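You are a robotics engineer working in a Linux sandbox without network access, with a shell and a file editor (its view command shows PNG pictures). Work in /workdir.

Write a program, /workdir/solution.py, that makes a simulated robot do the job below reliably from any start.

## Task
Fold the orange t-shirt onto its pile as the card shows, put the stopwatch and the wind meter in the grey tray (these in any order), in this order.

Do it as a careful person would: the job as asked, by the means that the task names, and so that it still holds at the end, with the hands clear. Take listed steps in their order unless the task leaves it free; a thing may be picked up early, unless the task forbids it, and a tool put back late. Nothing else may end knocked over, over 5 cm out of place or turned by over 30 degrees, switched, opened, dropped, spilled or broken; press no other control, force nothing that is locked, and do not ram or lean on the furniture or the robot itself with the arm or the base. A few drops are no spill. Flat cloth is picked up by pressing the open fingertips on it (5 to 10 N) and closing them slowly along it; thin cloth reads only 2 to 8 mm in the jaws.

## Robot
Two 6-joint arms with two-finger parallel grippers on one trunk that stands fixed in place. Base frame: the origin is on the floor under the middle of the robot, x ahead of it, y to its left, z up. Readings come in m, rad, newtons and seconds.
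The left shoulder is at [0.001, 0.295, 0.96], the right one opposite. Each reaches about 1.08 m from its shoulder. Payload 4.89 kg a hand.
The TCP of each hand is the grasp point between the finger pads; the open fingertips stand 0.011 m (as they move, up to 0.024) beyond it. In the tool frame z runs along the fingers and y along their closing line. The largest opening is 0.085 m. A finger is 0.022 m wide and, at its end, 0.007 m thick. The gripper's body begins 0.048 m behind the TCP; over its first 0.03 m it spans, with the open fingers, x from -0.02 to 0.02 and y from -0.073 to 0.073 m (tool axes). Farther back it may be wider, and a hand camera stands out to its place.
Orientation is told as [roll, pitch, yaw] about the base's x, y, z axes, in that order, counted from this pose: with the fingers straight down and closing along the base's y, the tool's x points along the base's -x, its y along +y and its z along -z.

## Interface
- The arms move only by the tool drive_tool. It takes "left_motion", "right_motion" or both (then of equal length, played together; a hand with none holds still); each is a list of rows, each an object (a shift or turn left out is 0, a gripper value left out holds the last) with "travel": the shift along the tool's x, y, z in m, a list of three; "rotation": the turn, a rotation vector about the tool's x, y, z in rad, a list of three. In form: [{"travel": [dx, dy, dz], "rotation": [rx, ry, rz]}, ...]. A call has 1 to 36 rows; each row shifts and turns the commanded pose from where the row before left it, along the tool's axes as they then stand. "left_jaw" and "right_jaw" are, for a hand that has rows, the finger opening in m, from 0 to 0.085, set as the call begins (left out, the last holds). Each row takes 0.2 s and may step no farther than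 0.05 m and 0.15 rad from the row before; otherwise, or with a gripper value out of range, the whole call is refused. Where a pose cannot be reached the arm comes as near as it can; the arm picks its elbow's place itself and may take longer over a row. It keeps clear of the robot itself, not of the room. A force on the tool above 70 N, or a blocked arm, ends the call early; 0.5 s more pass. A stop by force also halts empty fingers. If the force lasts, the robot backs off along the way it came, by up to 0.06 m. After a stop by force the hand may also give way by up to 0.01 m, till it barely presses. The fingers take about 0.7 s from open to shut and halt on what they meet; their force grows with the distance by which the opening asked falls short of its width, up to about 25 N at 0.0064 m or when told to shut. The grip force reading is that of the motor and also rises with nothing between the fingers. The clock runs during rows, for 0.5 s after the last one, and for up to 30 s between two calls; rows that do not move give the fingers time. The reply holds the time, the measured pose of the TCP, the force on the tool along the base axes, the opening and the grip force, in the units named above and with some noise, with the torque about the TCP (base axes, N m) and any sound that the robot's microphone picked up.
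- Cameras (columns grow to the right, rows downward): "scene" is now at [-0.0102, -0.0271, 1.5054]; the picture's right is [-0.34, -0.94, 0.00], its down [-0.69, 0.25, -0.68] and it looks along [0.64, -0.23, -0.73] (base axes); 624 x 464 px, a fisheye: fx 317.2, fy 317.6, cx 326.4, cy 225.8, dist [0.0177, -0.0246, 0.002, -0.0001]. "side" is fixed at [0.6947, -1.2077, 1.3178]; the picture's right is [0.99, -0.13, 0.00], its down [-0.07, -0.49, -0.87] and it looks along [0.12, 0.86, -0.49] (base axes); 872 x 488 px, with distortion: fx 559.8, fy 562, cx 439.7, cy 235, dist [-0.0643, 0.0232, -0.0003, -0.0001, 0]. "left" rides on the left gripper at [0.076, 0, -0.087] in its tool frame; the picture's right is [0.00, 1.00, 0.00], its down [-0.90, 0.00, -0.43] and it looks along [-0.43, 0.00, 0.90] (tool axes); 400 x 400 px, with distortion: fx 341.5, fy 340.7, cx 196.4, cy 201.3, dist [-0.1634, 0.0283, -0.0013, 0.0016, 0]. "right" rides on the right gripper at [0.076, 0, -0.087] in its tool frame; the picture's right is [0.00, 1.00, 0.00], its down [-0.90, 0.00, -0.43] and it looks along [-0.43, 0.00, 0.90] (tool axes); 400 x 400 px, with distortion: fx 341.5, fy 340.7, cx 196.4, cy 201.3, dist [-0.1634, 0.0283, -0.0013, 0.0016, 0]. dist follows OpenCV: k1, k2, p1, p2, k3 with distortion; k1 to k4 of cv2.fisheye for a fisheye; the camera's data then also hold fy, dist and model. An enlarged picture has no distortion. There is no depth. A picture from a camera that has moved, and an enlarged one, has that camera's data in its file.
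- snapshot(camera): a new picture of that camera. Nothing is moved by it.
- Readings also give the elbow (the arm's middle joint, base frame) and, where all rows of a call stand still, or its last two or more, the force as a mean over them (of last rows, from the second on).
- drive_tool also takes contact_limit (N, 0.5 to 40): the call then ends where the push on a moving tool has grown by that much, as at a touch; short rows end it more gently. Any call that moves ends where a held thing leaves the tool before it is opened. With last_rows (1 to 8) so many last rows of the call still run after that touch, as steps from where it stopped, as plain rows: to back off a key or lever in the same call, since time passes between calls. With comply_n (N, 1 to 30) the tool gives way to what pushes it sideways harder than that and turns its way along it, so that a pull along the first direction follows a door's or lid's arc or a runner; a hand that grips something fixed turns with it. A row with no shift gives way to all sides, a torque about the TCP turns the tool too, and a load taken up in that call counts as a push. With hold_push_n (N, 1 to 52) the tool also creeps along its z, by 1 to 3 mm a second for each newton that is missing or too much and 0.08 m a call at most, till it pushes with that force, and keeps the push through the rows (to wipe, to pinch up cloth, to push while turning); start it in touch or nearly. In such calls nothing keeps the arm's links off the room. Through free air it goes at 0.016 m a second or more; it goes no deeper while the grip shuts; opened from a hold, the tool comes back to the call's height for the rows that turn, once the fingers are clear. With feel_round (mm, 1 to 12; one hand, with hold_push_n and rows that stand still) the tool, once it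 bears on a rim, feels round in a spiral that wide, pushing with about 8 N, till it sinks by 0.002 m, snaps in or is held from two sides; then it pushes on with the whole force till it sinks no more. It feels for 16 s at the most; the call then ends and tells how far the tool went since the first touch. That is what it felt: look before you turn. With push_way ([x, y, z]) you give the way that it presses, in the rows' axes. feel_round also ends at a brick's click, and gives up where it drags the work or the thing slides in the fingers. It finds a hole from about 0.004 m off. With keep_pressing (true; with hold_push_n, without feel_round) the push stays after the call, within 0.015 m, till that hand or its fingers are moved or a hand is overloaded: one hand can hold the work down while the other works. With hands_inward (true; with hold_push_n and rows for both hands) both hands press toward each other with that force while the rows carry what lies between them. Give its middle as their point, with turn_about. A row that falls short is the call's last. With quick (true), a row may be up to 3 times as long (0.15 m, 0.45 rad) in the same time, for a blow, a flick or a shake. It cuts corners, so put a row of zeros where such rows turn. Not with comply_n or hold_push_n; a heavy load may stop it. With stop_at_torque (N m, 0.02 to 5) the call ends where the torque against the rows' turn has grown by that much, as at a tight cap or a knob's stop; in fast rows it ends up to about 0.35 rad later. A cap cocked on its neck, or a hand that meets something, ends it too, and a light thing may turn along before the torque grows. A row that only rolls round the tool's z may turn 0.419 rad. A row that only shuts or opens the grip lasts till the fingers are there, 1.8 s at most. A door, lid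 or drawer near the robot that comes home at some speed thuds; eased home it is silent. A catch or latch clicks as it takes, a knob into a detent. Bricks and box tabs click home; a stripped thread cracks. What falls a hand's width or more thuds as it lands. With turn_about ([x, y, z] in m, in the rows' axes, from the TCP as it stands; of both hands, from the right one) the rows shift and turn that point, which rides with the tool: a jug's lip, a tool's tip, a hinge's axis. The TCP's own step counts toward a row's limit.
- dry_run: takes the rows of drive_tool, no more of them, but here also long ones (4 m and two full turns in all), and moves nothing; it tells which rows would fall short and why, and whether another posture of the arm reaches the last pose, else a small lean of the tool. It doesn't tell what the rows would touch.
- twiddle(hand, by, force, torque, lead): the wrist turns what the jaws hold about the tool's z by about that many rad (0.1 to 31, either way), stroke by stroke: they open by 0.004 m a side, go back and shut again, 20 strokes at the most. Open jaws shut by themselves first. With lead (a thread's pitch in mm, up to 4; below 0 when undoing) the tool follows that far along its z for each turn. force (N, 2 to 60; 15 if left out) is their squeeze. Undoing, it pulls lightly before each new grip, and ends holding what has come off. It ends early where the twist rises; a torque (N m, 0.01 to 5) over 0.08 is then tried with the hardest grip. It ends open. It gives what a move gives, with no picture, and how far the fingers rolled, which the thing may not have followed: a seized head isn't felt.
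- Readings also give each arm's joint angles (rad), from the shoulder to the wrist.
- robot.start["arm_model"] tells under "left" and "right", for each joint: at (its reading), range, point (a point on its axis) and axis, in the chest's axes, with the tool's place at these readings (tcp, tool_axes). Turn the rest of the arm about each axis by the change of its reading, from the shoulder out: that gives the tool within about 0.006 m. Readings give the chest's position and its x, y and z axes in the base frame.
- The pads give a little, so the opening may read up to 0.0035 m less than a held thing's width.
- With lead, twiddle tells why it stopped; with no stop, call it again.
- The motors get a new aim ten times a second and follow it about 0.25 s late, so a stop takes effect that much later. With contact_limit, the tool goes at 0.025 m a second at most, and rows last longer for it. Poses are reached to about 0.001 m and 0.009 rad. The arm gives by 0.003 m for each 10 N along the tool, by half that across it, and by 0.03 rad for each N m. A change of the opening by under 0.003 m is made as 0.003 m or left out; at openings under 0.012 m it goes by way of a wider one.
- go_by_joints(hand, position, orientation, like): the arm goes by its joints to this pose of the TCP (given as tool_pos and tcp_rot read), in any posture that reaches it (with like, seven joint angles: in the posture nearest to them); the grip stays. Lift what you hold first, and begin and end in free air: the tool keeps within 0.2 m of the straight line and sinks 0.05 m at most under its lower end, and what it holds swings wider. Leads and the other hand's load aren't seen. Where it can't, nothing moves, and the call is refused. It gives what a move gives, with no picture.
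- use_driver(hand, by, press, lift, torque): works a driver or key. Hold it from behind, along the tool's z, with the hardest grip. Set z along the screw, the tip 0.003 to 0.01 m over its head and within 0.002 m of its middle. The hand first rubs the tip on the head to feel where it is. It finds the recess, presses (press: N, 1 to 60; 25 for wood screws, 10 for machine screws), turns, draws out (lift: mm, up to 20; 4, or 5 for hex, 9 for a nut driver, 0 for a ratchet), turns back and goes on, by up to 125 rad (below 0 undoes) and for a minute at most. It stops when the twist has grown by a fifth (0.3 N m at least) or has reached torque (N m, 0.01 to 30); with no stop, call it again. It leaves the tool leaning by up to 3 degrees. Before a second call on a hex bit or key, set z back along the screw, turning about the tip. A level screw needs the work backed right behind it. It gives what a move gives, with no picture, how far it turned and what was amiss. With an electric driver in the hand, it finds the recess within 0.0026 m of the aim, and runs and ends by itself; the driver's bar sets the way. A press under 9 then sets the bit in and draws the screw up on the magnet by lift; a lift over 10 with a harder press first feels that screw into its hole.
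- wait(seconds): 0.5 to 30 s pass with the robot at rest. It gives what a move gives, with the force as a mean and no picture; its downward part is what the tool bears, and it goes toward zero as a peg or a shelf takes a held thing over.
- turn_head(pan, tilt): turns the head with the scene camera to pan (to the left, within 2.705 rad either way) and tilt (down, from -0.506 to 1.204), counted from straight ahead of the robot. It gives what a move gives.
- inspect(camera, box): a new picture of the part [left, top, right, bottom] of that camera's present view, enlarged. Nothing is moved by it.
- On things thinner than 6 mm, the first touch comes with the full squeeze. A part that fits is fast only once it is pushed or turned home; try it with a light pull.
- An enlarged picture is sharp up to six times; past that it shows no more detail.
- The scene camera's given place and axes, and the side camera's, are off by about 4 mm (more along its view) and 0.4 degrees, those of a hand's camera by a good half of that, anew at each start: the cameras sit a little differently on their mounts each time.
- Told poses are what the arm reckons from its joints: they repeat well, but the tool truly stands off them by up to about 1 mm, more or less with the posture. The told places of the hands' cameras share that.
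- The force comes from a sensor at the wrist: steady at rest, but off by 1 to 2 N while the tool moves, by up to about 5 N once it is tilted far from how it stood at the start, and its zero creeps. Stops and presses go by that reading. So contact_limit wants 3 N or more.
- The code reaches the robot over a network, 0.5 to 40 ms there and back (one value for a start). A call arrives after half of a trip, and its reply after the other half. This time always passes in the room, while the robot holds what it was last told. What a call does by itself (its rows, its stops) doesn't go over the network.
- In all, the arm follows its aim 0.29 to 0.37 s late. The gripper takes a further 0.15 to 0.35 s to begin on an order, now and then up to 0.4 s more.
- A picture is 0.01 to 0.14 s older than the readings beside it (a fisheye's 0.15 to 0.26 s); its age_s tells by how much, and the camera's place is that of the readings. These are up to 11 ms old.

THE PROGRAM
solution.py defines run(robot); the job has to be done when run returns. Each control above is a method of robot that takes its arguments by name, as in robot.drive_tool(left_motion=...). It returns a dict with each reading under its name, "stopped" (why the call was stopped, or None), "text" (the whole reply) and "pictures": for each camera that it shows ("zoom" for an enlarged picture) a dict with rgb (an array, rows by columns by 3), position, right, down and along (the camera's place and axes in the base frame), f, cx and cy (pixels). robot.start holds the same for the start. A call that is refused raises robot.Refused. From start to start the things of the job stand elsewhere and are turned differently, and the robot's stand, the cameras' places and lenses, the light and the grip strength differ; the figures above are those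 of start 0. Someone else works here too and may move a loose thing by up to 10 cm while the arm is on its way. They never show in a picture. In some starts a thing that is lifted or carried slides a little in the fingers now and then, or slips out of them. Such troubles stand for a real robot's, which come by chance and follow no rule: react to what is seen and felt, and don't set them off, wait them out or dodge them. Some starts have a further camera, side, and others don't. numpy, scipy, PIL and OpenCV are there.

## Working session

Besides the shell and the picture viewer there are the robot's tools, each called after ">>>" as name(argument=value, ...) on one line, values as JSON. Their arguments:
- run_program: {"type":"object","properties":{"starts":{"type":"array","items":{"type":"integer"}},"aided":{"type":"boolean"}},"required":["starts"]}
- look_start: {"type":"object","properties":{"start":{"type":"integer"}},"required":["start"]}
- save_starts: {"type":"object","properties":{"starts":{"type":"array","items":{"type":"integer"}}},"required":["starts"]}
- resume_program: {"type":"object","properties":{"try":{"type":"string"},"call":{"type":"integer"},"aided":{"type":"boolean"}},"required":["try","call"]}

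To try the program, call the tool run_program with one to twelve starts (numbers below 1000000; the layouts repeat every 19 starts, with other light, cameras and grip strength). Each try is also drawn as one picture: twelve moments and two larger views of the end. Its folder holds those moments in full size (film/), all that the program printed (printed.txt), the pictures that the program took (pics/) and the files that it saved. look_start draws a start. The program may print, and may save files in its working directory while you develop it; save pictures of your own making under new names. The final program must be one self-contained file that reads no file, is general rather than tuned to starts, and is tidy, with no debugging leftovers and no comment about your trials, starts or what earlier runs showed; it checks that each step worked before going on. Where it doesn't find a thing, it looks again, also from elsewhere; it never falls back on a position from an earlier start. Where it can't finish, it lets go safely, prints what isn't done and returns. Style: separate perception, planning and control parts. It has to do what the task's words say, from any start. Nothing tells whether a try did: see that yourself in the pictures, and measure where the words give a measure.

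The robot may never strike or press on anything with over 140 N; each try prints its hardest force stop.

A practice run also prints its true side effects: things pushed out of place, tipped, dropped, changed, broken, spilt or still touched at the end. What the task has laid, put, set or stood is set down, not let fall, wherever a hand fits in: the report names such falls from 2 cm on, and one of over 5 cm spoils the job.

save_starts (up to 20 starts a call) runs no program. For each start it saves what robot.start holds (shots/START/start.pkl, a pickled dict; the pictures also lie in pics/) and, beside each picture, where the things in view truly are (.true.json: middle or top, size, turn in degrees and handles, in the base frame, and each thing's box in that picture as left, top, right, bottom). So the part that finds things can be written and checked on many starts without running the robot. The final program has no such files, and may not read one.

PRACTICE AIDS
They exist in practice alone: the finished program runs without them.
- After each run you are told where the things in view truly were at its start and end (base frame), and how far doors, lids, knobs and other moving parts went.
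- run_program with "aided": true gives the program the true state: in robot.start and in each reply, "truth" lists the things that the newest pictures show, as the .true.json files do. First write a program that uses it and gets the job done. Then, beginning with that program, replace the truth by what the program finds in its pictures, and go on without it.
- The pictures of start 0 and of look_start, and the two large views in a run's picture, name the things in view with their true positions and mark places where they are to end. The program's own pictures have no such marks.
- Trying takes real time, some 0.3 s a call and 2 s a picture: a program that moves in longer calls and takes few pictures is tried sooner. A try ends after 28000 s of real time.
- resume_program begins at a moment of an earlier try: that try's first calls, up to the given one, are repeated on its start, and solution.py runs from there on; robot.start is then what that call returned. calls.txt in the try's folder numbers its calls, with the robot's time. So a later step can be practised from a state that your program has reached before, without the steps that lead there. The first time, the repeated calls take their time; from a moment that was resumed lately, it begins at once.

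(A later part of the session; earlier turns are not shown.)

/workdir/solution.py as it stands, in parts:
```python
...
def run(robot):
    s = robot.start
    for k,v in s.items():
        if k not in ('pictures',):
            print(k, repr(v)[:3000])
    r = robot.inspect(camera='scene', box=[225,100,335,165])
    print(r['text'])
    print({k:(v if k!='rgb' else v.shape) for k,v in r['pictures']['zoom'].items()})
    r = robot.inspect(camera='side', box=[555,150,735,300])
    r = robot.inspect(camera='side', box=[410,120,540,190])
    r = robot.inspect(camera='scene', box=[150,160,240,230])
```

View /workdir/runs/002_start0/pics/001_zoom.png

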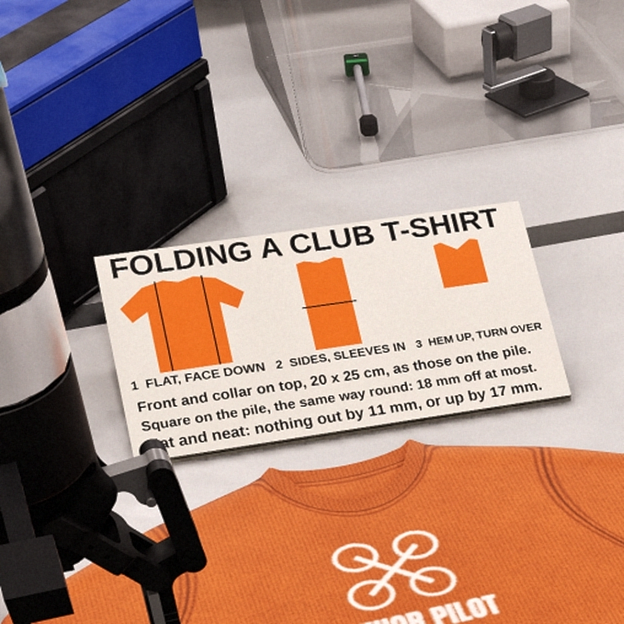

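View /workdir/runs/002_start0/pics/002_zoom.png

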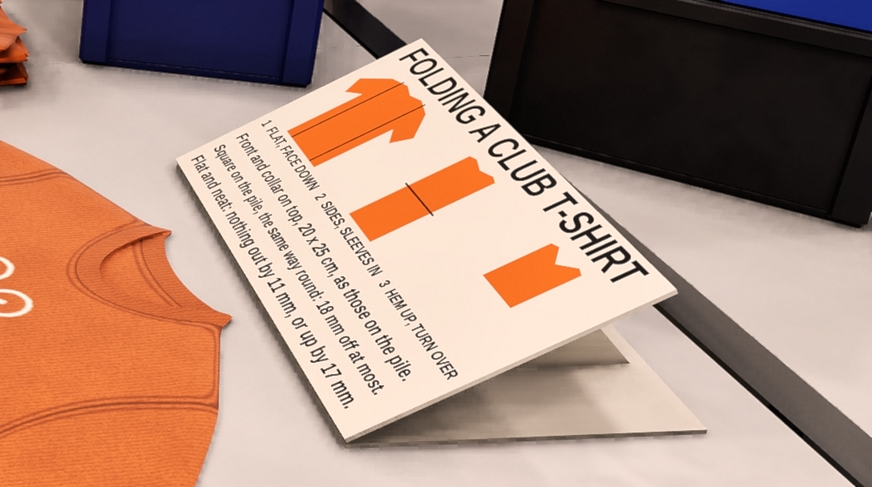

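View /workdir/runs/002_start0/pics/003_zoom.png

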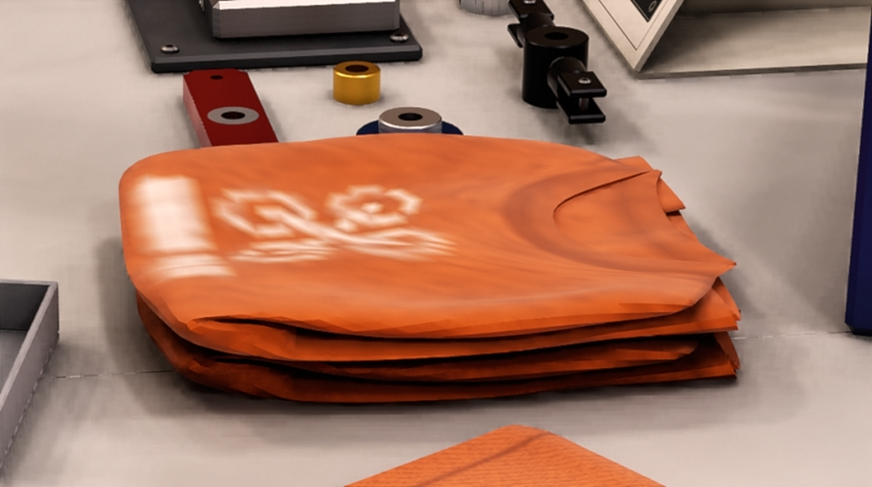

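View /workdir/runs/002_start0/pics/004_zoom.png

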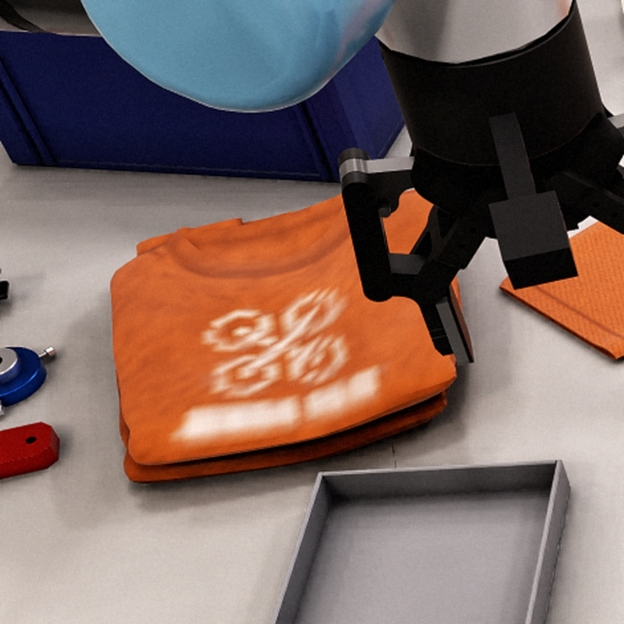

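View /workdir/runs/002_start0/film.png

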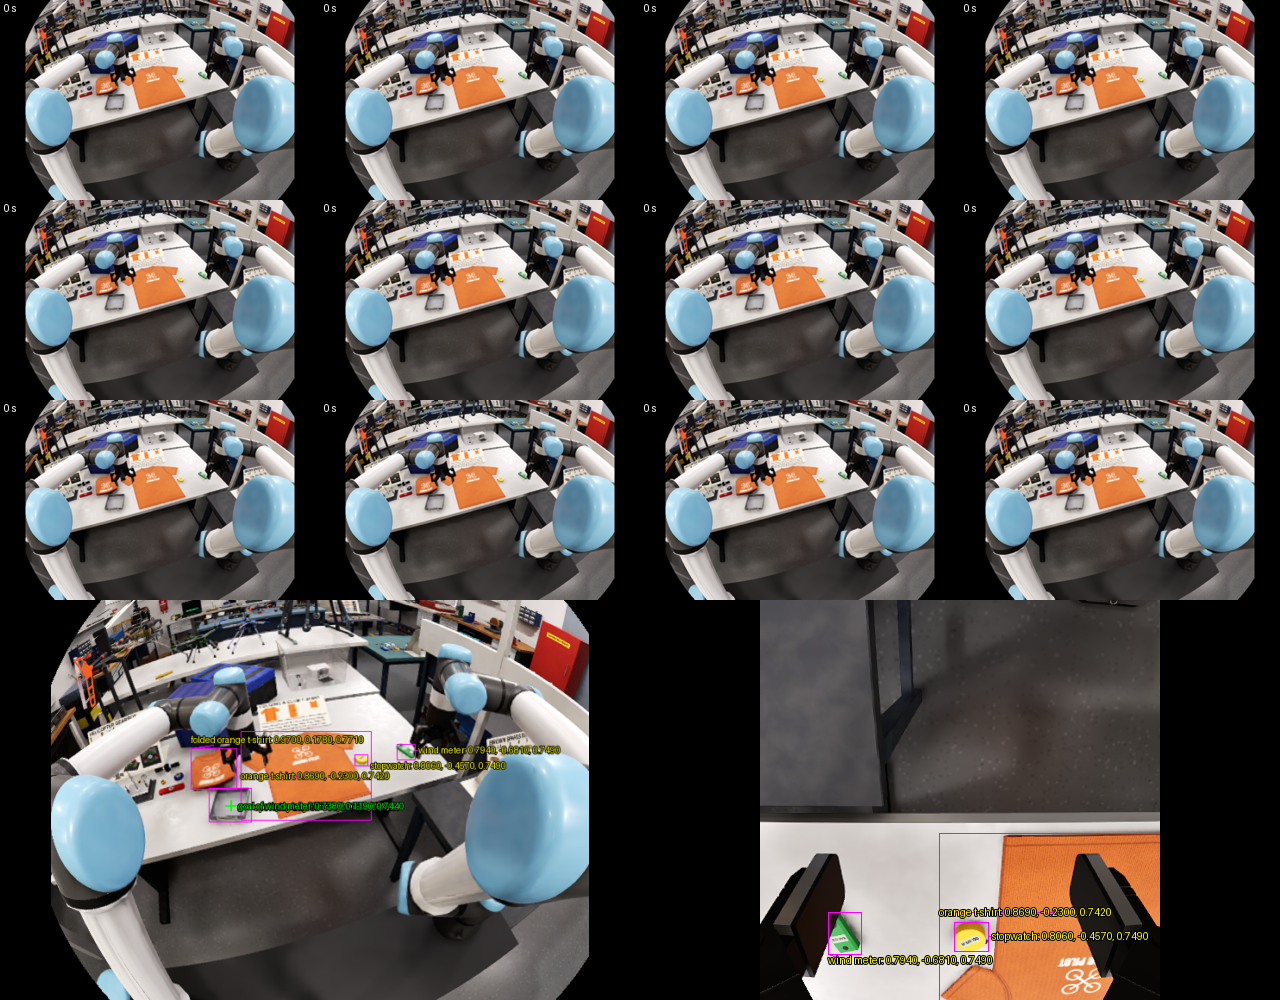

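```bash
cd /workdir; cat > dump.py <<'EOF'
import json,pickle,glob,numpy as np,cv2
ims=[];ims2=[]
for s in range(19):
    st=pickle.load(open(f'shots/{s}/start.pkl','rb'))
    th={}
    for f in glob.glob(f'shots/{s}/pics/*.true.json'):
        for t in json.load(open(f))['things']: th[t['name']]=t
    print('---',s,list(st['pictures']), 'L',st['left_tool_pos'],st['left_tcp_rot'],'R',st['right_tool_pos'],st['right_tcp_rot'],st['chest position'],st['head pan, tilt'], st['chest axes'][0])
    for n,t in th.items():
        print('   ',n,{k:v for k,v in t.items() if k not in('name','box','corners','tilt')})
    ims.append(st['pictures']['scene']['rgb'])
    ims2.append(st['pictures']['side']['rgb'] if 'side' in st['pictures'] else None)
print([i.shape for i in ims])
def sheet(ims,name,w,h,nc):
    out=[]
    for i,im in ims:
        im=cv2.resize(im[...,::-1],(w,h)).copy(); cv2.putText(im,str(i),(5,25),0,0.9,(0,255,0),2); out.append(im)
    while len(out)%nc: out.append(out[0]*0)
    cv2.imwrite(name,np.vstack([np.hstack(out[i:i+nc]) for i in range(0,len(out),nc)]))
sheet(list(enumerate(ims))[:9],'pics/s_a.png',624,464,3)
sheet(list(enumerate(ims))[9:],'pics/s_b.png',624,464,3)
sheet([(i,m) for i,m in enumerate(ims2) if m is not None],'pics/s_c.png',654,366,3)
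EOF
python3 dump.py
```

```text
--- 0 ['scene', 'right', 'left', 'side'] L [0.6362, 0.0011, 0.9911] [0.0, 0.0, 0.002] R [0.4366, -0.4777, 1.0642] [0.0, 0.0, 0.002] [0.0002, 0.0, 0.9599] [-0.342, 0.82] [1.0, 0.0004, 0.0]
    orange t-shirt {'centre': [0.869, -0.23, 0.742], 'top_z': 0.747, 'own_corners': [[0.609, -0.047, 0.742], [0.609, -0.412, 0.743], [0.996, -0.504, 0.743], [0.996, 0.045, 0.743]], 'lies_open': 1.0, 'neck': [1.093, -0.23, 0.742]}
    stopwatch {'centre': [0.806, -0.457, 0.749], 'size': [0.054, 0.056, 0.018], 'yaw': -58.0, 'foot_top_z': [0.74, 0.758]}
    grey tray {'top': [0.738, 0.119, 0.744], 'size': [0.13, 0.13], 'yaw': -106.0}
    wind meter {'centre': [0.794, -0.681, 0.749], 'size': [0.04, 0.1, 0.019], 'yaw': 108.0, 'foot_top_z': [0.74, 0.759]}
    open day tray {'centre': [0.738, 0.119, 0.752], 'size': [0.14, 0.14, 0.025], 'yaw': -106.0, 'foot_top_z': [0.74, 0.765]}
    folded orange t-shirt {'centre': [0.97, 0.178, 0.771], 'size': [0.215, 0.244, 0.021], 'yaw': -89.0, 'foot_top_z': [0.761, 0.781]}
--- 1 ['scene', 'right', 'left', 'side'] L [0.5601, -0.0005, 1.0632] [0.0, 0.002, 0.0] R [0.4932, -0.4608, 1.0477] [0.0, 0.0, 0.0] [0.0002, 0.0001, 0.9598] [-0.344, 0.789] [1.0, 0.0004, 0.0]
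    orange t-shirt {'centre': [0.869, -0.23, 0.742], 'top_z': 0.747, 'own_corners': [[0.609, -0.047, 0.742], [0.609, -0.412, 0.743], [0.996, -0.504, 0.743], [0.996, 0.045, 0.743]], 'lies_open': 1.0, 'neck': [1.093, -0.23, 0.742]}
    stopwatch {'centre': [0.835, -0.533, 0.749], 'size': [0.054, 0.056, 0.018], 'yaw': -12.0, 'foot_top_z': [0.74, 0.758]}
    grey tray {'top': [0.694, 0.09, 0.744], 'size': [0.13, 0.13], 'yaw': -89.0}
    wind meter {'centre': [0.733, -0.642, 0.749], 'size': [0.04, 0.1, 0.019], 'yaw': -81.0, 'foot_top_z': [0.74, 0.759]}
    open day tray {'centre': [0.694, 0.09, 0.752], 'size': [0.14, 0.14, 0.025], 'yaw': -89.0, 'foot_top_z': [0.74, 0.765]}
--- 2 ['scene', 'right', 'left', 'side'] L [0.6662, 0.038, 0.9778] [0.0, 0.0, 0.002] R [0.4747, -0.4348, 1.018] [0.0, 0.0, 0.0] [-0.0001, -0.0002, 0.9599] [-0.073, 0.449] [1.0, 0.0004, 0.0]
    orange t-shirt {'centre': [0.869, -0.23, 0.742], 'top_z': 0.747, 'own_corners': [[0.609, -0.047, 0.742], [0.609, -0.412, 0.743], [0.996, -0.504, 0.743], [0.996, 0.045, 0.743]], 'lies_open': 1.0, 'neck': [1.093, -0.23, 0.742]}
    stopwatch {'centre': [0.724, -0.572, 0.749], 'size': [0.054, 0.056, 0.018], 'yaw': -121.0, 'foot_top_z': [0.74, 0.758]}
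    grey tray {'top': [0.717, 0.093, 0.744], 'size': [0.13, 0.13], 'yaw': -94.0}
    wind meter {'centre': [0.878, -0.605, 0.749], 'size': [0.04, 0.1, 0.019], 'yaw': 12.0, 'foot_top_z': [0.74, 0.759]}
    open day tray {'centre': [0.717, 0.093, 0.752], 'size': [0.14, 0.14, 0.025], 'yaw': -94.0, 'foot_top_z': [0.74, 0.765]}
    folded orange t-shirt {'centre': [0.978, 0.182, 0.75], 'size': [0.215, 0.244, 0.021], 'yaw': -91.0, 'foot_top_z': [0.738, 0.762]}
--- 3 ['scene', 'right', 'left', 'side'] L [0.5561, 0.0712, 1.0321] [0.0, 0.0, 0.0] R [0.4961, -0.499, 0.9912] [-0.002, 0.0, 0.002] [-0.0001, 0.0001, 0.96] [-0.202, 0.752] [1.0, 0.0004, 0.0]
    orange t-shirt {'centre': [0.869, -0.23, 0.742], 'top_z': 0.747, 'own_corners': [[0.609, -0.047, 0.742], [0.609, -0.412, 0.743], [0.996, -0.504, 0.743], [0.996, 0.045, 0.743]], 'lies_open': 1.0, 'neck': [1.093, -0.23, 0.742]}
    stopwatch {'centre': [0.833, -0.492, 0.749], 'size': [0.054, 0.056, 0.018], 'yaw': -64.0, 'foot_top_z': [0.74, 0.758]}
    grey tray {'top': [0.709, 0.115, 0.744], 'size': [0.13, 0.13], 'yaw': -72.0}
    wind meter {'centre': [0.894, -0.649, 0.749], 'size': [0.04, 0.1, 0.019], 'yaw': 110.0, 'foot_top_z': [0.74, 0.759]}
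    open day tray {'centre': [0.709, 0.115, 0.752], 'size': [0.14, 0.14, 0.025], 'yaw': -72.0, 'foot_top_z': [0.74, 0.765]}
--- 4 ['scene', 'right', 'left', 'side'] L [0.5592, -0.0377, 1.0187] [0.0, 0.0, 0.0] R [0.4509, -0.492, 1.0178] [0.0, 0.002, 0.0] [-0.0, -0.0001, 0.96] [-0.286, 0.787] [1.0, 0.0004, 0.0]
    orange t-shirt {'centre': [0.869, -0.28, 0.742], 'top_z': 0.747, 'own_corners': [[0.609, -0.097, 0.742], [0.61, -0.462, 0.743], [0.996, -0.554, 0.743], [0.996, -0.005, 0.743]], 'lies_open': 1.0, 'neck': [1.093, -0.28, 0.742]}
    stopwatch {'centre': [0.759, -0.508, 0.749], 'size': [0.054, 0.056, 0.018], 'yaw': -118.0, 'foot_top_z': [0.74, 0.758]}
    grey tray {'top': [0.698, 0.044, 0.744], 'size': [0.13, 0.13], 'yaw': -93.0}
    wind meter {'centre': [0.833, -0.644, 0.749], 'size': [0.04, 0.1, 0.019], 'yaw': 173.0, 'foot_top_z': [0.74, 0.759]}
    open day tray {'centre': [0.698, 0.044, 0.752], 'size': [0.14, 0.14, 0.025], 'yaw': -93.0, 'foot_top_z': [0.74, 0.765]}
--- 5 ['scene', 'right', 'left', 'side'] L [0.5594, 0.0272, 1.0725] [0.0, 0.002, -0.001] R [0.5193, -0.3904, 0.993] [0.001, 0.0, 0.002] [-0.0001, -0.0, 0.9601] [-0.115, 0.761] [1.0, 0.0004, 0.0]
    orange t-shirt {'centre': [0.869, -0.23, 0.742], 'top_z': 0.747, 'own_corners': [[0.609, -0.047, 0.742], [0.609, -0.412, 0.743], [0.996, -0.504, 0.743], [0.996, 0.045, 0.743]], 'lies_open': 1.0, 'neck': [1.093, -0.23, 0.742]}
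    stopwatch {'centre': [0.789, -0.478, 0.749], 'size': [0.054, 0.056, 0.018], 'yaw': 99.0, 'foot_top_z': [0.74, 0.758]}
    grey tray {'top': [0.712, 0.105, 0.744], 'size': [0.13, 0.13], 'yaw': -83.0}
    wind meter {'centre': [0.916, -0.598, 0.749], 'size': [0.04, 0.1, 0.019], 'yaw': 175.0, 'foot_top_z': [0.74, 0.759]}
    open day tray {'centre': [0.712, 0.105, 0.752], 'size': [0.14, 0.14, 0.025], 'yaw': -83.0, 'foot_top_z': [0.74, 0.765]}
--- 6 ['scene', 'right', 'left', 'side'] L [0.6457, 0.0258, 0.9881] [0.0, 0.0, 0.0] R [0.4837, -0.5364, 1.0579] [0.0, -0.002, 0.0] [-0.0001, -0.0001, 0.9598] [-0.724, 0.504] [1.0, 0.0004, 0.0]
    orange t-shirt {'centre': [0.869, -0.33, 0.742], 'top_z': 0.747, 'own_corners': [[0.609, -0.147, 0.742], [0.61, -0.512, 0.743], [0.996, -0.604, 0.743], [0.996, -0.055, 0.743]], 'lies_open': 1.0, 'neck': [1.093, -0.33, 0.742]}
    stopwatch {'centre': [0.822, -0.599, 0.749], 'size': [0.054, 0.056, 0.018], 'yaw': -54.0, 'foot_top_z': [0.74, 0.758]}
    grey tray {'top': [0.715, -0.002, 0.744], 'size': [0.13, 0.13], 'yaw': -88.0}
    wind meter {'centre': [0.693, -0.597, 0.749], 'size': [0.04, 0.1, 0.019], 'yaw': 92.0, 'foot_top_z': [0.74, 0.759]}
    open day tray {'centre': [0.715, -0.002, 0.752], 'size': [0.14, 0.14, 0.025], 'yaw': -88.0, 'foot_top_z': [0.74, 0.765]}
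    folded orange t-shirt {'centre': [0.978, 0.082, 0.75], 'size': [0.215, 0.244, 0.021], 'yaw': -91.0, 'foot_top_z': [0.738, 0.762]}
--- 7 ['scene', 'right', 'left', 'side'] L [0.5602, -0.0179, 1.0797] [0.0, 0.0, 0.0] R [0.5665, -0.5311, 0.9756] [0.0, 0.0, 0.0] [0.0, 0.0001, 0.96] [-0.52, 0.496] [1.0, 0.0004, 0.0]
    orange t-shirt {'centre': [0.869, -0.28, 0.742], 'top_z': 0.747, 'own_corners': [[0.609, -0.097, 0.742], [0.61, -0.462, 0.743], [0.996, -0.554, 0.743], [0.996, -0.005, 0.743]], 'lies_open': 1.0, 'neck': [1.093, -0.28, 0.742]}
    stopwatch {'centre': [0.778, -0.527, 0.749], 'size': [0.054, 0.056, 0.018], 'yaw': -76.0, 'foot_top_z': [0.74, 0.758]}
    grey tray {'top': [0.729, 0.032, 0.744], 'size': [0.13, 0.13], 'yaw': -112.0}
    wind meter {'centre': [0.825, -0.639, 0.749], 'size': [0.04, 0.1, 0.019], 'yaw': -145.0, 'foot_top_z': [0.74, 0.759]}
    open day tray {'centre': [0.729, 0.032, 0.752], 'size': [0.14, 0.14, 0.025], 'yaw': -112.0, 'foot_top_z': [0.74, 0.765]}
--- 8 ['scene', 'right', 'left', 'side'] L [0.485, 0.5123, 1.0003] [0.0, -0.002, 0.002] R [0.4456, -0.4309, 1.044] [0.0, 0.0, 0.0] [-0.0001, 0.0001, 0.96] [0.346, 0.429] [1.0, 0.0, 0.0]
    orange t-shirt {'centre': [0.706, 0.523, 0.742], 'top_z': 0.747, 'own_corners': [[0.394, 0.468, 0.742], [0.652, 0.21, 0.743], [0.99, 0.418, 0.743], [0.602, 0.806, 0.743]], 'lies_open': 1.0, 'neck': [0.865, 0.681, 0.742]}
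    stopwatch {'centre': [0.801, 0.263, 0.749], 'size': [0.054, 0.056, 0.018], 'yaw': -46.0, 'foot_top_z': [0.74, 0.758]}
    grey tray {'top': [0.351, 0.669, 0.744], 'size': [0.13, 0.13], 'yaw': -49.0}
    wind meter {'centre': [0.847, 0.154, 0.749], 'size': [0.04, 0.1, 0.019], 'yaw': 101.0, 'foot_top_z': [0.74, 0.759]}
    spare servo pack {'centre': [0.445, -0.361, 0.74], 'size': [0.06, 0.045, 0.02], 'yaw': 39.0, 'foot_top_z': [0.73, 0.75]}
    open day tray {'centre': [0.351, 0.669, 0.752], 'size': [0.14, 0.14, 0.025], 'yaw': -49.0, 'foot_top_z': [0.74, 0.765]}
    spare receiver pack {'centre': [0.537, -0.269, 0.74], 'size': [0.07, 0.045, 0.02], 'yaw': 50.0, 'foot_top_z': [0.73, 0.75]}
    folded orange t-shirt {'centre': [0.49, 0.882, 0.771], 'size': [0.215, 0.244, 0.021], 'yaw': -44.0, 'foot_top_z': [0.761, 0.781]}
--- 9 ['scene', 'right', 'left', 'side'] L [0.6456, 0.0398, 0.9746] [0.0, 0.0, 0.0] R [0.6007, -0.4902, 1.0619] [0.0, 0.002, 0.0] [-0.0001, 0.0, 0.9599] [-0.086, 0.927] [1.0, 0.0, 0.0]
    orange t-shirt {'centre': [0.869, -0.23, 0.742], 'top_z': 0.747, 'own_corners': [[0.609, -0.048, 0.742], [0.609, -0.412, 0.743], [0.996, -0.504, 0.743], [0.996, 0.044, 0.743]], 'lies_open': 1.0, 'neck': [1.093, -0.23, 0.742]}
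    stopwatch {'centre': [0.87, -0.603, 0.749], 'size': [0.054, 0.056, 0.018], 'yaw': -178.0, 'foot_top_z': [0.74, 0.758]}
    grey tray {'top': [0.737, 0.119, 0.744], 'size': [0.13, 0.13], 'yaw': -91.0}
    wind meter {'centre': [0.698, -0.548, 0.749], 'size': [0.04, 0.1, 0.019], 'yaw': -177.0, 'foot_top_z': [0.74, 0.759]}
    open day tray {'centre': [0.737, 0.119, 0.752], 'size': [0.14, 0.14, 0.025], 'yaw': -91.0, 'foot_top_z': [0.74, 0.765]}
    folded orange t-shirt {'centre': [0.978, 0.182, 0.75], 'size': [0.215, 0.244, 0.021], 'yaw': -91.0, 'foot_top_z': [0.738, 0.762]}
--- 10 ['scene', 'right', 'left', 'side'] L [0.6456, 0.0399, 0.9938] [0.0, 0.0, 0.0] R [0.5572, -0.5379, 1.0433] [0.0, -0.002, 0.0] [0.0001, -0.0001, 0.9599] [0.058, 0.628] [1.0, 0.0004, 0.0]
    orange t-shirt {'centre': [0.869, -0.28, 0.742], 'top_z': 0.747, 'own_corners': [[0.609, -0.097, 0.742], [0.61, -0.462, 0.743], [0.996, -0.554, 0.743], [0.996, -0.005, 0.743]], 'lies_open': 1.0, 'neck': [1.093, -0.28, 0.742]}
    stopwatch {'centre': [0.796, -0.565, 0.749], 'size': [0.054, 0.056, 0.018], 'yaw': -108.0, 'foot_top_z': [0.74, 0.758]}
    grey tray {'top': [0.733, 0.056, 0.744], 'size': [0.13, 0.13], 'yaw': -102.0}
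    wind meter {'centre': [0.689, -0.679, 0.749], 'size': [0.04, 0.1, 0.019], 'yaw': -102.0, 'foot_top_z': [0.74, 0.759]}
    open day tray {'centre': [0.733, 0.056, 0.752], 'size': [0.14, 0.14, 0.025], 'yaw': -102.0, 'foot_top_z': [0.74, 0.765]}
    folded orange t-shirt {'centre': [0.978, 0.132, 0.75], 'size': [0.215, 0.244, 0.021], 'yaw': -91.0, 'foot_top_z': [0.738, 0.762]}
--- 11 ['scene', 'right', 'left', 'side'] L [0.4677, 0.6011, 1.0408] [0.0, 0.0, 0.0] R [0.4439, -0.4322, 1.052] [-0.002, -0.001, 0.002] [0.0001, -0.0002, 0.96] [0.73, 1.025] [1.0, 0.0, 0.0]
    orange t-shirt {'centre': [0.706, 0.523, 0.742], 'top_z': 0.747, 'own_corners': [[0.394, 0.468, 0.742], [0.652, 0.21, 0.743], [0.99, 0.418, 0.743], [0.602, 0.806, 0.743]], 'lies_open': 1.0, 'neck': [0.865, 0.681, 0.742]}
    stopwatch {'centre': [0.982, 0.229, 0.749], 'size': [0.054, 0.056, 0.018], 'yaw': 21.0, 'foot_top_z': [0.74, 0.758]}
    grey tray {'top': [0.347, 0.62, 0.744], 'size': [0.13, 0.13], 'yaw': -45.0}
    wind meter {'centre': [0.889, 0.19, 0.749], 'size': [0.04, 0.1, 0.019], 'yaw': -137.0, 'foot_top_z': [0.74, 0.759]}
    open day tray {'centre': [0.347, 0.62, 0.752], 'size': [0.14, 0.14, 0.025], 'yaw': -45.0, 'foot_top_z': [0.74, 0.765]}
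    spare servo pack {'centre': [0.445, -0.361, 0.74], 'size': [0.06, 0.045, 0.02], 'yaw': 39.0, 'foot_top_z': [0.73, 0.75]}
    spare receiver pack {'centre': [0.537, -0.269, 0.74], 'size': [0.07, 0.045, 0.02], 'yaw': 50.0, 'foot_top_z': [0.73, 0.75]}
    folded orange t-shirt {'centre': [0.493, 0.891, 0.75], 'size': [0.215, 0.244, 0.021], 'yaw': -46.0, 'foot_top_z': [0.738, 0.762]}
--- 12 ['scene', 'right', 'left', 'side'] L [0.6665, 0.0501, 0.9856] [0.0, -0.001, 0.002] R [0.5196, -0.5087, 1.046] [0.0, 0.0, 0.0] [0.0, -0.0001, 0.9601] [-0.377, 0.833] [1.0, 0.0004, 0.0]
    orange t-shirt {'centre': [0.869, -0.23, 0.742], 'top_z': 0.747, 'own_corners': [[0.609, -0.047, 0.742], [0.609, -0.412, 0.743], [0.996, -0.504, 0.743], [0.996, 0.045, 0.743]], 'lies_open': 1.0, 'neck': [1.093, -0.23, 0.742]}
    stopwatch {'centre': [0.749, -0.493, 0.749], 'size': [0.054, 0.056, 0.018], 'yaw': -73.0, 'foot_top_z': [0.74, 0.758]}
    grey tray {'top': [0.703, 0.083, 0.744], 'size': [0.13, 0.13], 'yaw': -87.0}
    wind meter {'centre': [0.784, -0.641, 0.749], 'size': [0.04, 0.1, 0.019], 'yaw': -107.0, 'foot_top_z': [0.74, 0.759]}
    open day tray {'centre': [0.703, 0.083, 0.752], 'size': [0.14, 0.14, 0.025], 'yaw': -87.0, 'foot_top_z': [0.74, 0.765]}
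    folded orange t-shirt {'centre': [0.978, 0.182, 0.75], 'size': [0.215, 0.244, 0.021], 'yaw': -91.0, 'foot_top_z': [0.738, 0.762]}
--- 13 ['scene', 'right', 'left', 'side'] L [0.3364, 0.5229, 1.0187] [0.0, 0.002, -0.001] R [0.5604, 0.0222, 1.0387] [0.0, 0.0, 0.0] [-0.0, -0.0001, 0.9602] [0.578, 0.808] [1.0, 0.0, 0.0]
    orange t-shirt {'centre': [0.742, 0.487, 0.742], 'top_z': 0.747, 'own_corners': [[0.429, 0.433, 0.742], [0.687, 0.175, 0.743], [1.026, 0.383, 0.743], [0.637, 0.771, 0.743]], 'lies_open': 1.0, 'neck': [0.9, 0.646, 0.742]}
    stopwatch {'centre': [0.875, 0.29, 0.749], 'size': [0.054, 0.056, 0.018], 'yaw': -65.0, 'foot_top_z': [0.74, 0.758]}
    grey tray {'top': [0.398, 0.585, 0.744], 'size': [0.13, 0.13], 'yaw': -43.0}
    wind meter {'centre': [0.992, 0.259, 0.749], 'size': [0.04, 0.1, 0.019], 'yaw': 40.0, 'foot_top_z': [0.74, 0.759]}
    open day tray {'centre': [0.398, 0.585, 0.752], 'size': [0.14, 0.14, 0.025], 'yaw': -43.0, 'foot_top_z': [0.74, 0.765]}
    spare receiver pack {'centre': [0.573, -0.304, 0.74], 'size': [0.07, 0.045, 0.02], 'yaw': 50.0, 'foot_top_z': [0.73, 0.75]}
--- 14 ['scene', 'right', 'left', 'side'] L [0.5563, 0.0632, 1.0763] [0.0, 0.0, 0.0] R [0.4794, -0.3926, 1.0317] [-0.002, 0.0, 0.002] [-0.0001, -0.0, 0.96] [-0.253, 0.801] [1.0, 0.0004, 0.0]
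    orange t-shirt {'centre': [0.869, -0.23, 0.742], 'top_z': 0.747, 'own_corners': [[0.609, -0.047, 0.742], [0.609, -0.412, 0.743], [0.996, -0.504, 0.743], [0.996, 0.045, 0.743]], 'lies_open': 1.0, 'neck': [1.093, -0.23, 0.742]}
    stopwatch {'centre': [0.761, -0.473, 0.749], 'size': [0.054, 0.056, 0.018], 'yaw': -109.0, 'foot_top_z': [0.74, 0.758]}
    grey tray {'top': [0.709, 0.106, 0.744], 'size': [0.13, 0.13], 'yaw': -79.0}
    wind meter {'centre': [0.9, -0.539, 0.749], 'size': [0.04, 0.1, 0.019], 'yaw': 96.0, 'foot_top_z': [0.74, 0.759]}
    open day tray {'centre': [0.709, 0.106, 0.752], 'size': [0.14, 0.14, 0.025], 'yaw': -79.0, 'foot_top_z': [0.74, 0.765]}
--- 15 ['scene', 'right', 'left', 'side'] L [0.5594, 0.0365, 1.0658] [0.0, 0.0, 0.0] R [0.493, -0.4681, 1.0375] [0.0, -0.002, 0.0] [-0.0, 0.0001, 0.9601] [-0.281, 0.794] [1.0, 0.0004, 0.0]
    orange t-shirt {'centre': [0.869, -0.23, 0.742], 'top_z': 0.747, 'own_corners': [[0.609, -0.047, 0.742], [0.609, -0.412, 0.743], [0.996, -0.504, 0.743], [0.996, 0.045, 0.743]], 'lies_open': 1.0, 'neck': [1.093, -0.23, 0.742]}
    stopwatch {'centre': [0.834, -0.461, 0.749], 'size': [0.054, 0.056, 0.018], 'yaw': -56.0, 'foot_top_z': [0.74, 0.758]}
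    grey tray {'top': [0.74, 0.121, 0.744], 'size': [0.13, 0.13], 'yaw': -95.0}
    wind meter {'centre': [0.698, -0.619, 0.749], 'size': [0.04, 0.1, 0.019], 'yaw': -129.0, 'foot_top_z': [0.74, 0.759]}
    open day tray {'centre': [0.74, 0.121, 0.752], 'size': [0.14, 0.14, 0.025], 'yaw': -95.0, 'foot_top_z': [0.74, 0.765]}
--- 16 ['scene', 'right', 'left', 'side'] L [0.5599, -0.0044, 0.9924] [-0.002, 0.002, 0.0] R [0.3204, -0.7115, 0.9805] [0.0, 0.0, 0.002] [-0.0001, 0.0002, 0.9601] [-0.281, 0.794] [1.0, 0.0004, 0.0]
    orange t-shirt {'centre': [0.869, -0.23, 0.742], 'top_z': 0.747, 'own_corners': [[0.609, -0.047, 0.742], [0.609, -0.412, 0.743], [0.996, -0.504, 0.743], [0.996, 0.045, 0.743]], 'lies_open': 1.0, 'neck': [1.093, -0.23, 0.742]}
    stopwatch {'centre': [0.864, -0.522, 0.749], 'size': [0.054, 0.056, 0.018], 'yaw': -111.0, 'foot_top_z': [0.74, 0.758]}
    grey tray {'top': [0.734, 0.089, 0.744], 'size': [0.13, 0.13], 'yaw': -94.0}
    wind meter {'centre': [0.757, -0.481, 0.749], 'size': [0.04, 0.1, 0.019], 'yaw': 70.0, 'foot_top_z': [0.74, 0.759]}
    spare receiver pack {'centre': [0.19, -0.67, 0.74], 'size': [0.07, 0.045, 0.02], 'yaw': 5.0, 'foot_top_z': [0.73, 0.75]}
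    open day tray {'centre': [0.734, 0.089, 0.752], 'size': [0.14, 0.14, 0.025], 'yaw': -94.0, 'foot_top_z': [0.74, 0.765]}
    spare servo pack {'centre': [0.06, -0.67, 0.74], 'size': [0.06, 0.045, 0.02], 'yaw': -6.0, 'foot_top_z': [0.73, 0.75]}
    leaflet {'centre': [0.449, -1.03, 0.863], 'size': [0.42, 0.193, 0.265], 'yaw': -90.0, 'foot_top_z': [0.73, 0.995]}
--- 17 ['scene', 'right', 'left', 'side'] L [0.5563, -0.069, 1.0329] [0.0, 0.0, 0.002] R [0.5097, -0.5461, 1.0193] [0.0, 0.004, 0.008] [0.0001, 0.0001, 0.96] [-0.274, 0.775] [1.0, 0.0004, 0.0]
    orange t-shirt {'centre': [0.869, -0.33, 0.742], 'top_z': 0.747, 'own_corners': [[0.609, -0.147, 0.742], [0.61, -0.512, 0.743], [0.996, -0.604, 0.743], [0.996, -0.055, 0.743]], 'lies_open': 1.0, 'neck': [1.093, -0.33, 0.742]}
    stopwatch {'centre': [0.831, -0.614, 0.749], 'size': [0.054, 0.056, 0.018], 'yaw': -75.0, 'foot_top_z': [0.74, 0.758]}
    grey tray {'top': [0.708, 0.016, 0.744], 'size': [0.13, 0.13], 'yaw': -85.0}
    wind meter {'centre': [0.847, -0.721, 0.749], 'size': [0.04, 0.1, 0.019], 'yaw': 128.0, 'foot_top_z': [0.74, 0.759]}
    open day tray {'centre': [0.708, 0.016, 0.752], 'size': [0.14, 0.14, 0.025], 'yaw': -85.0, 'foot_top_z': [0.74, 0.765]}
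--- 18 ['scene', 'right', 'left', 'side'] L [0.5579, -0.0544, 1.0544] [0.0, 0.0, 0.0] R [0.4534, -0.5535, 1.0343] [0.0, -0.002, 0.0] [0.0, 0.0, 0.9599] [-0.354, 0.799] [1.0, 0.0004, 0.0]
    orange t-shirt {'centre': [0.869, -0.28, 0.742], 'top_z': 0.747, 'own_corners': [[0.609, -0.097, 0.742], [0.61, -0.462, 0.743], [0.996, -0.554, 0.743], [0.996, -0.005, 0.743]], 'lies_open': 1.0, 'neck': [1.093, -0.28, 0.742]}
    stopwatch {'centre': [0.882, -0.568, 0.749], 'size': [0.054, 0.056, 0.018], 'yaw': -103.0, 'foot_top_z': [0.74, 0.758]}
    grey tray {'top': [0.717, 0.076, 0.744], 'size': [0.13, 0.13], 'yaw': -84.0}
    wind meter {'centre': [0.776, -0.712, 0.749], 'size': [0.04, 0.1, 0.019], 'yaw': -32.0, 'foot_top_z': [0.74, 0.759]}
    open day tray {'centre': [0.717, 0.076, 0.752], 'size': [0.14, 0.14, 0.025], 'yaw': -84.0, 'foot_top_z': [0.74, 0.765]}
    spare receiver pack {'centre': [0.19, -0.72, 0.74], 'size': [0.07, 0.045, 0.02], 'yaw': 5.0, 'foot_top_z': [0.73, 0.75]}
[(464, 624, 3), (464, 624, 3), (464, 624, 3), (464, 624, 3), (464, 624, 3), (464, 624, 3), (464, 624, 3), (464, 624, 3), (464, 624, 3), (464, 624, 3), (464, 624, 3), (464, 624, 3), (464, 624, 3), (464, 624, 3), (464, 624, 3), (464, 624, 3), (464, 624, 3), (464, 624, 3), (464, 624, 3)]
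```

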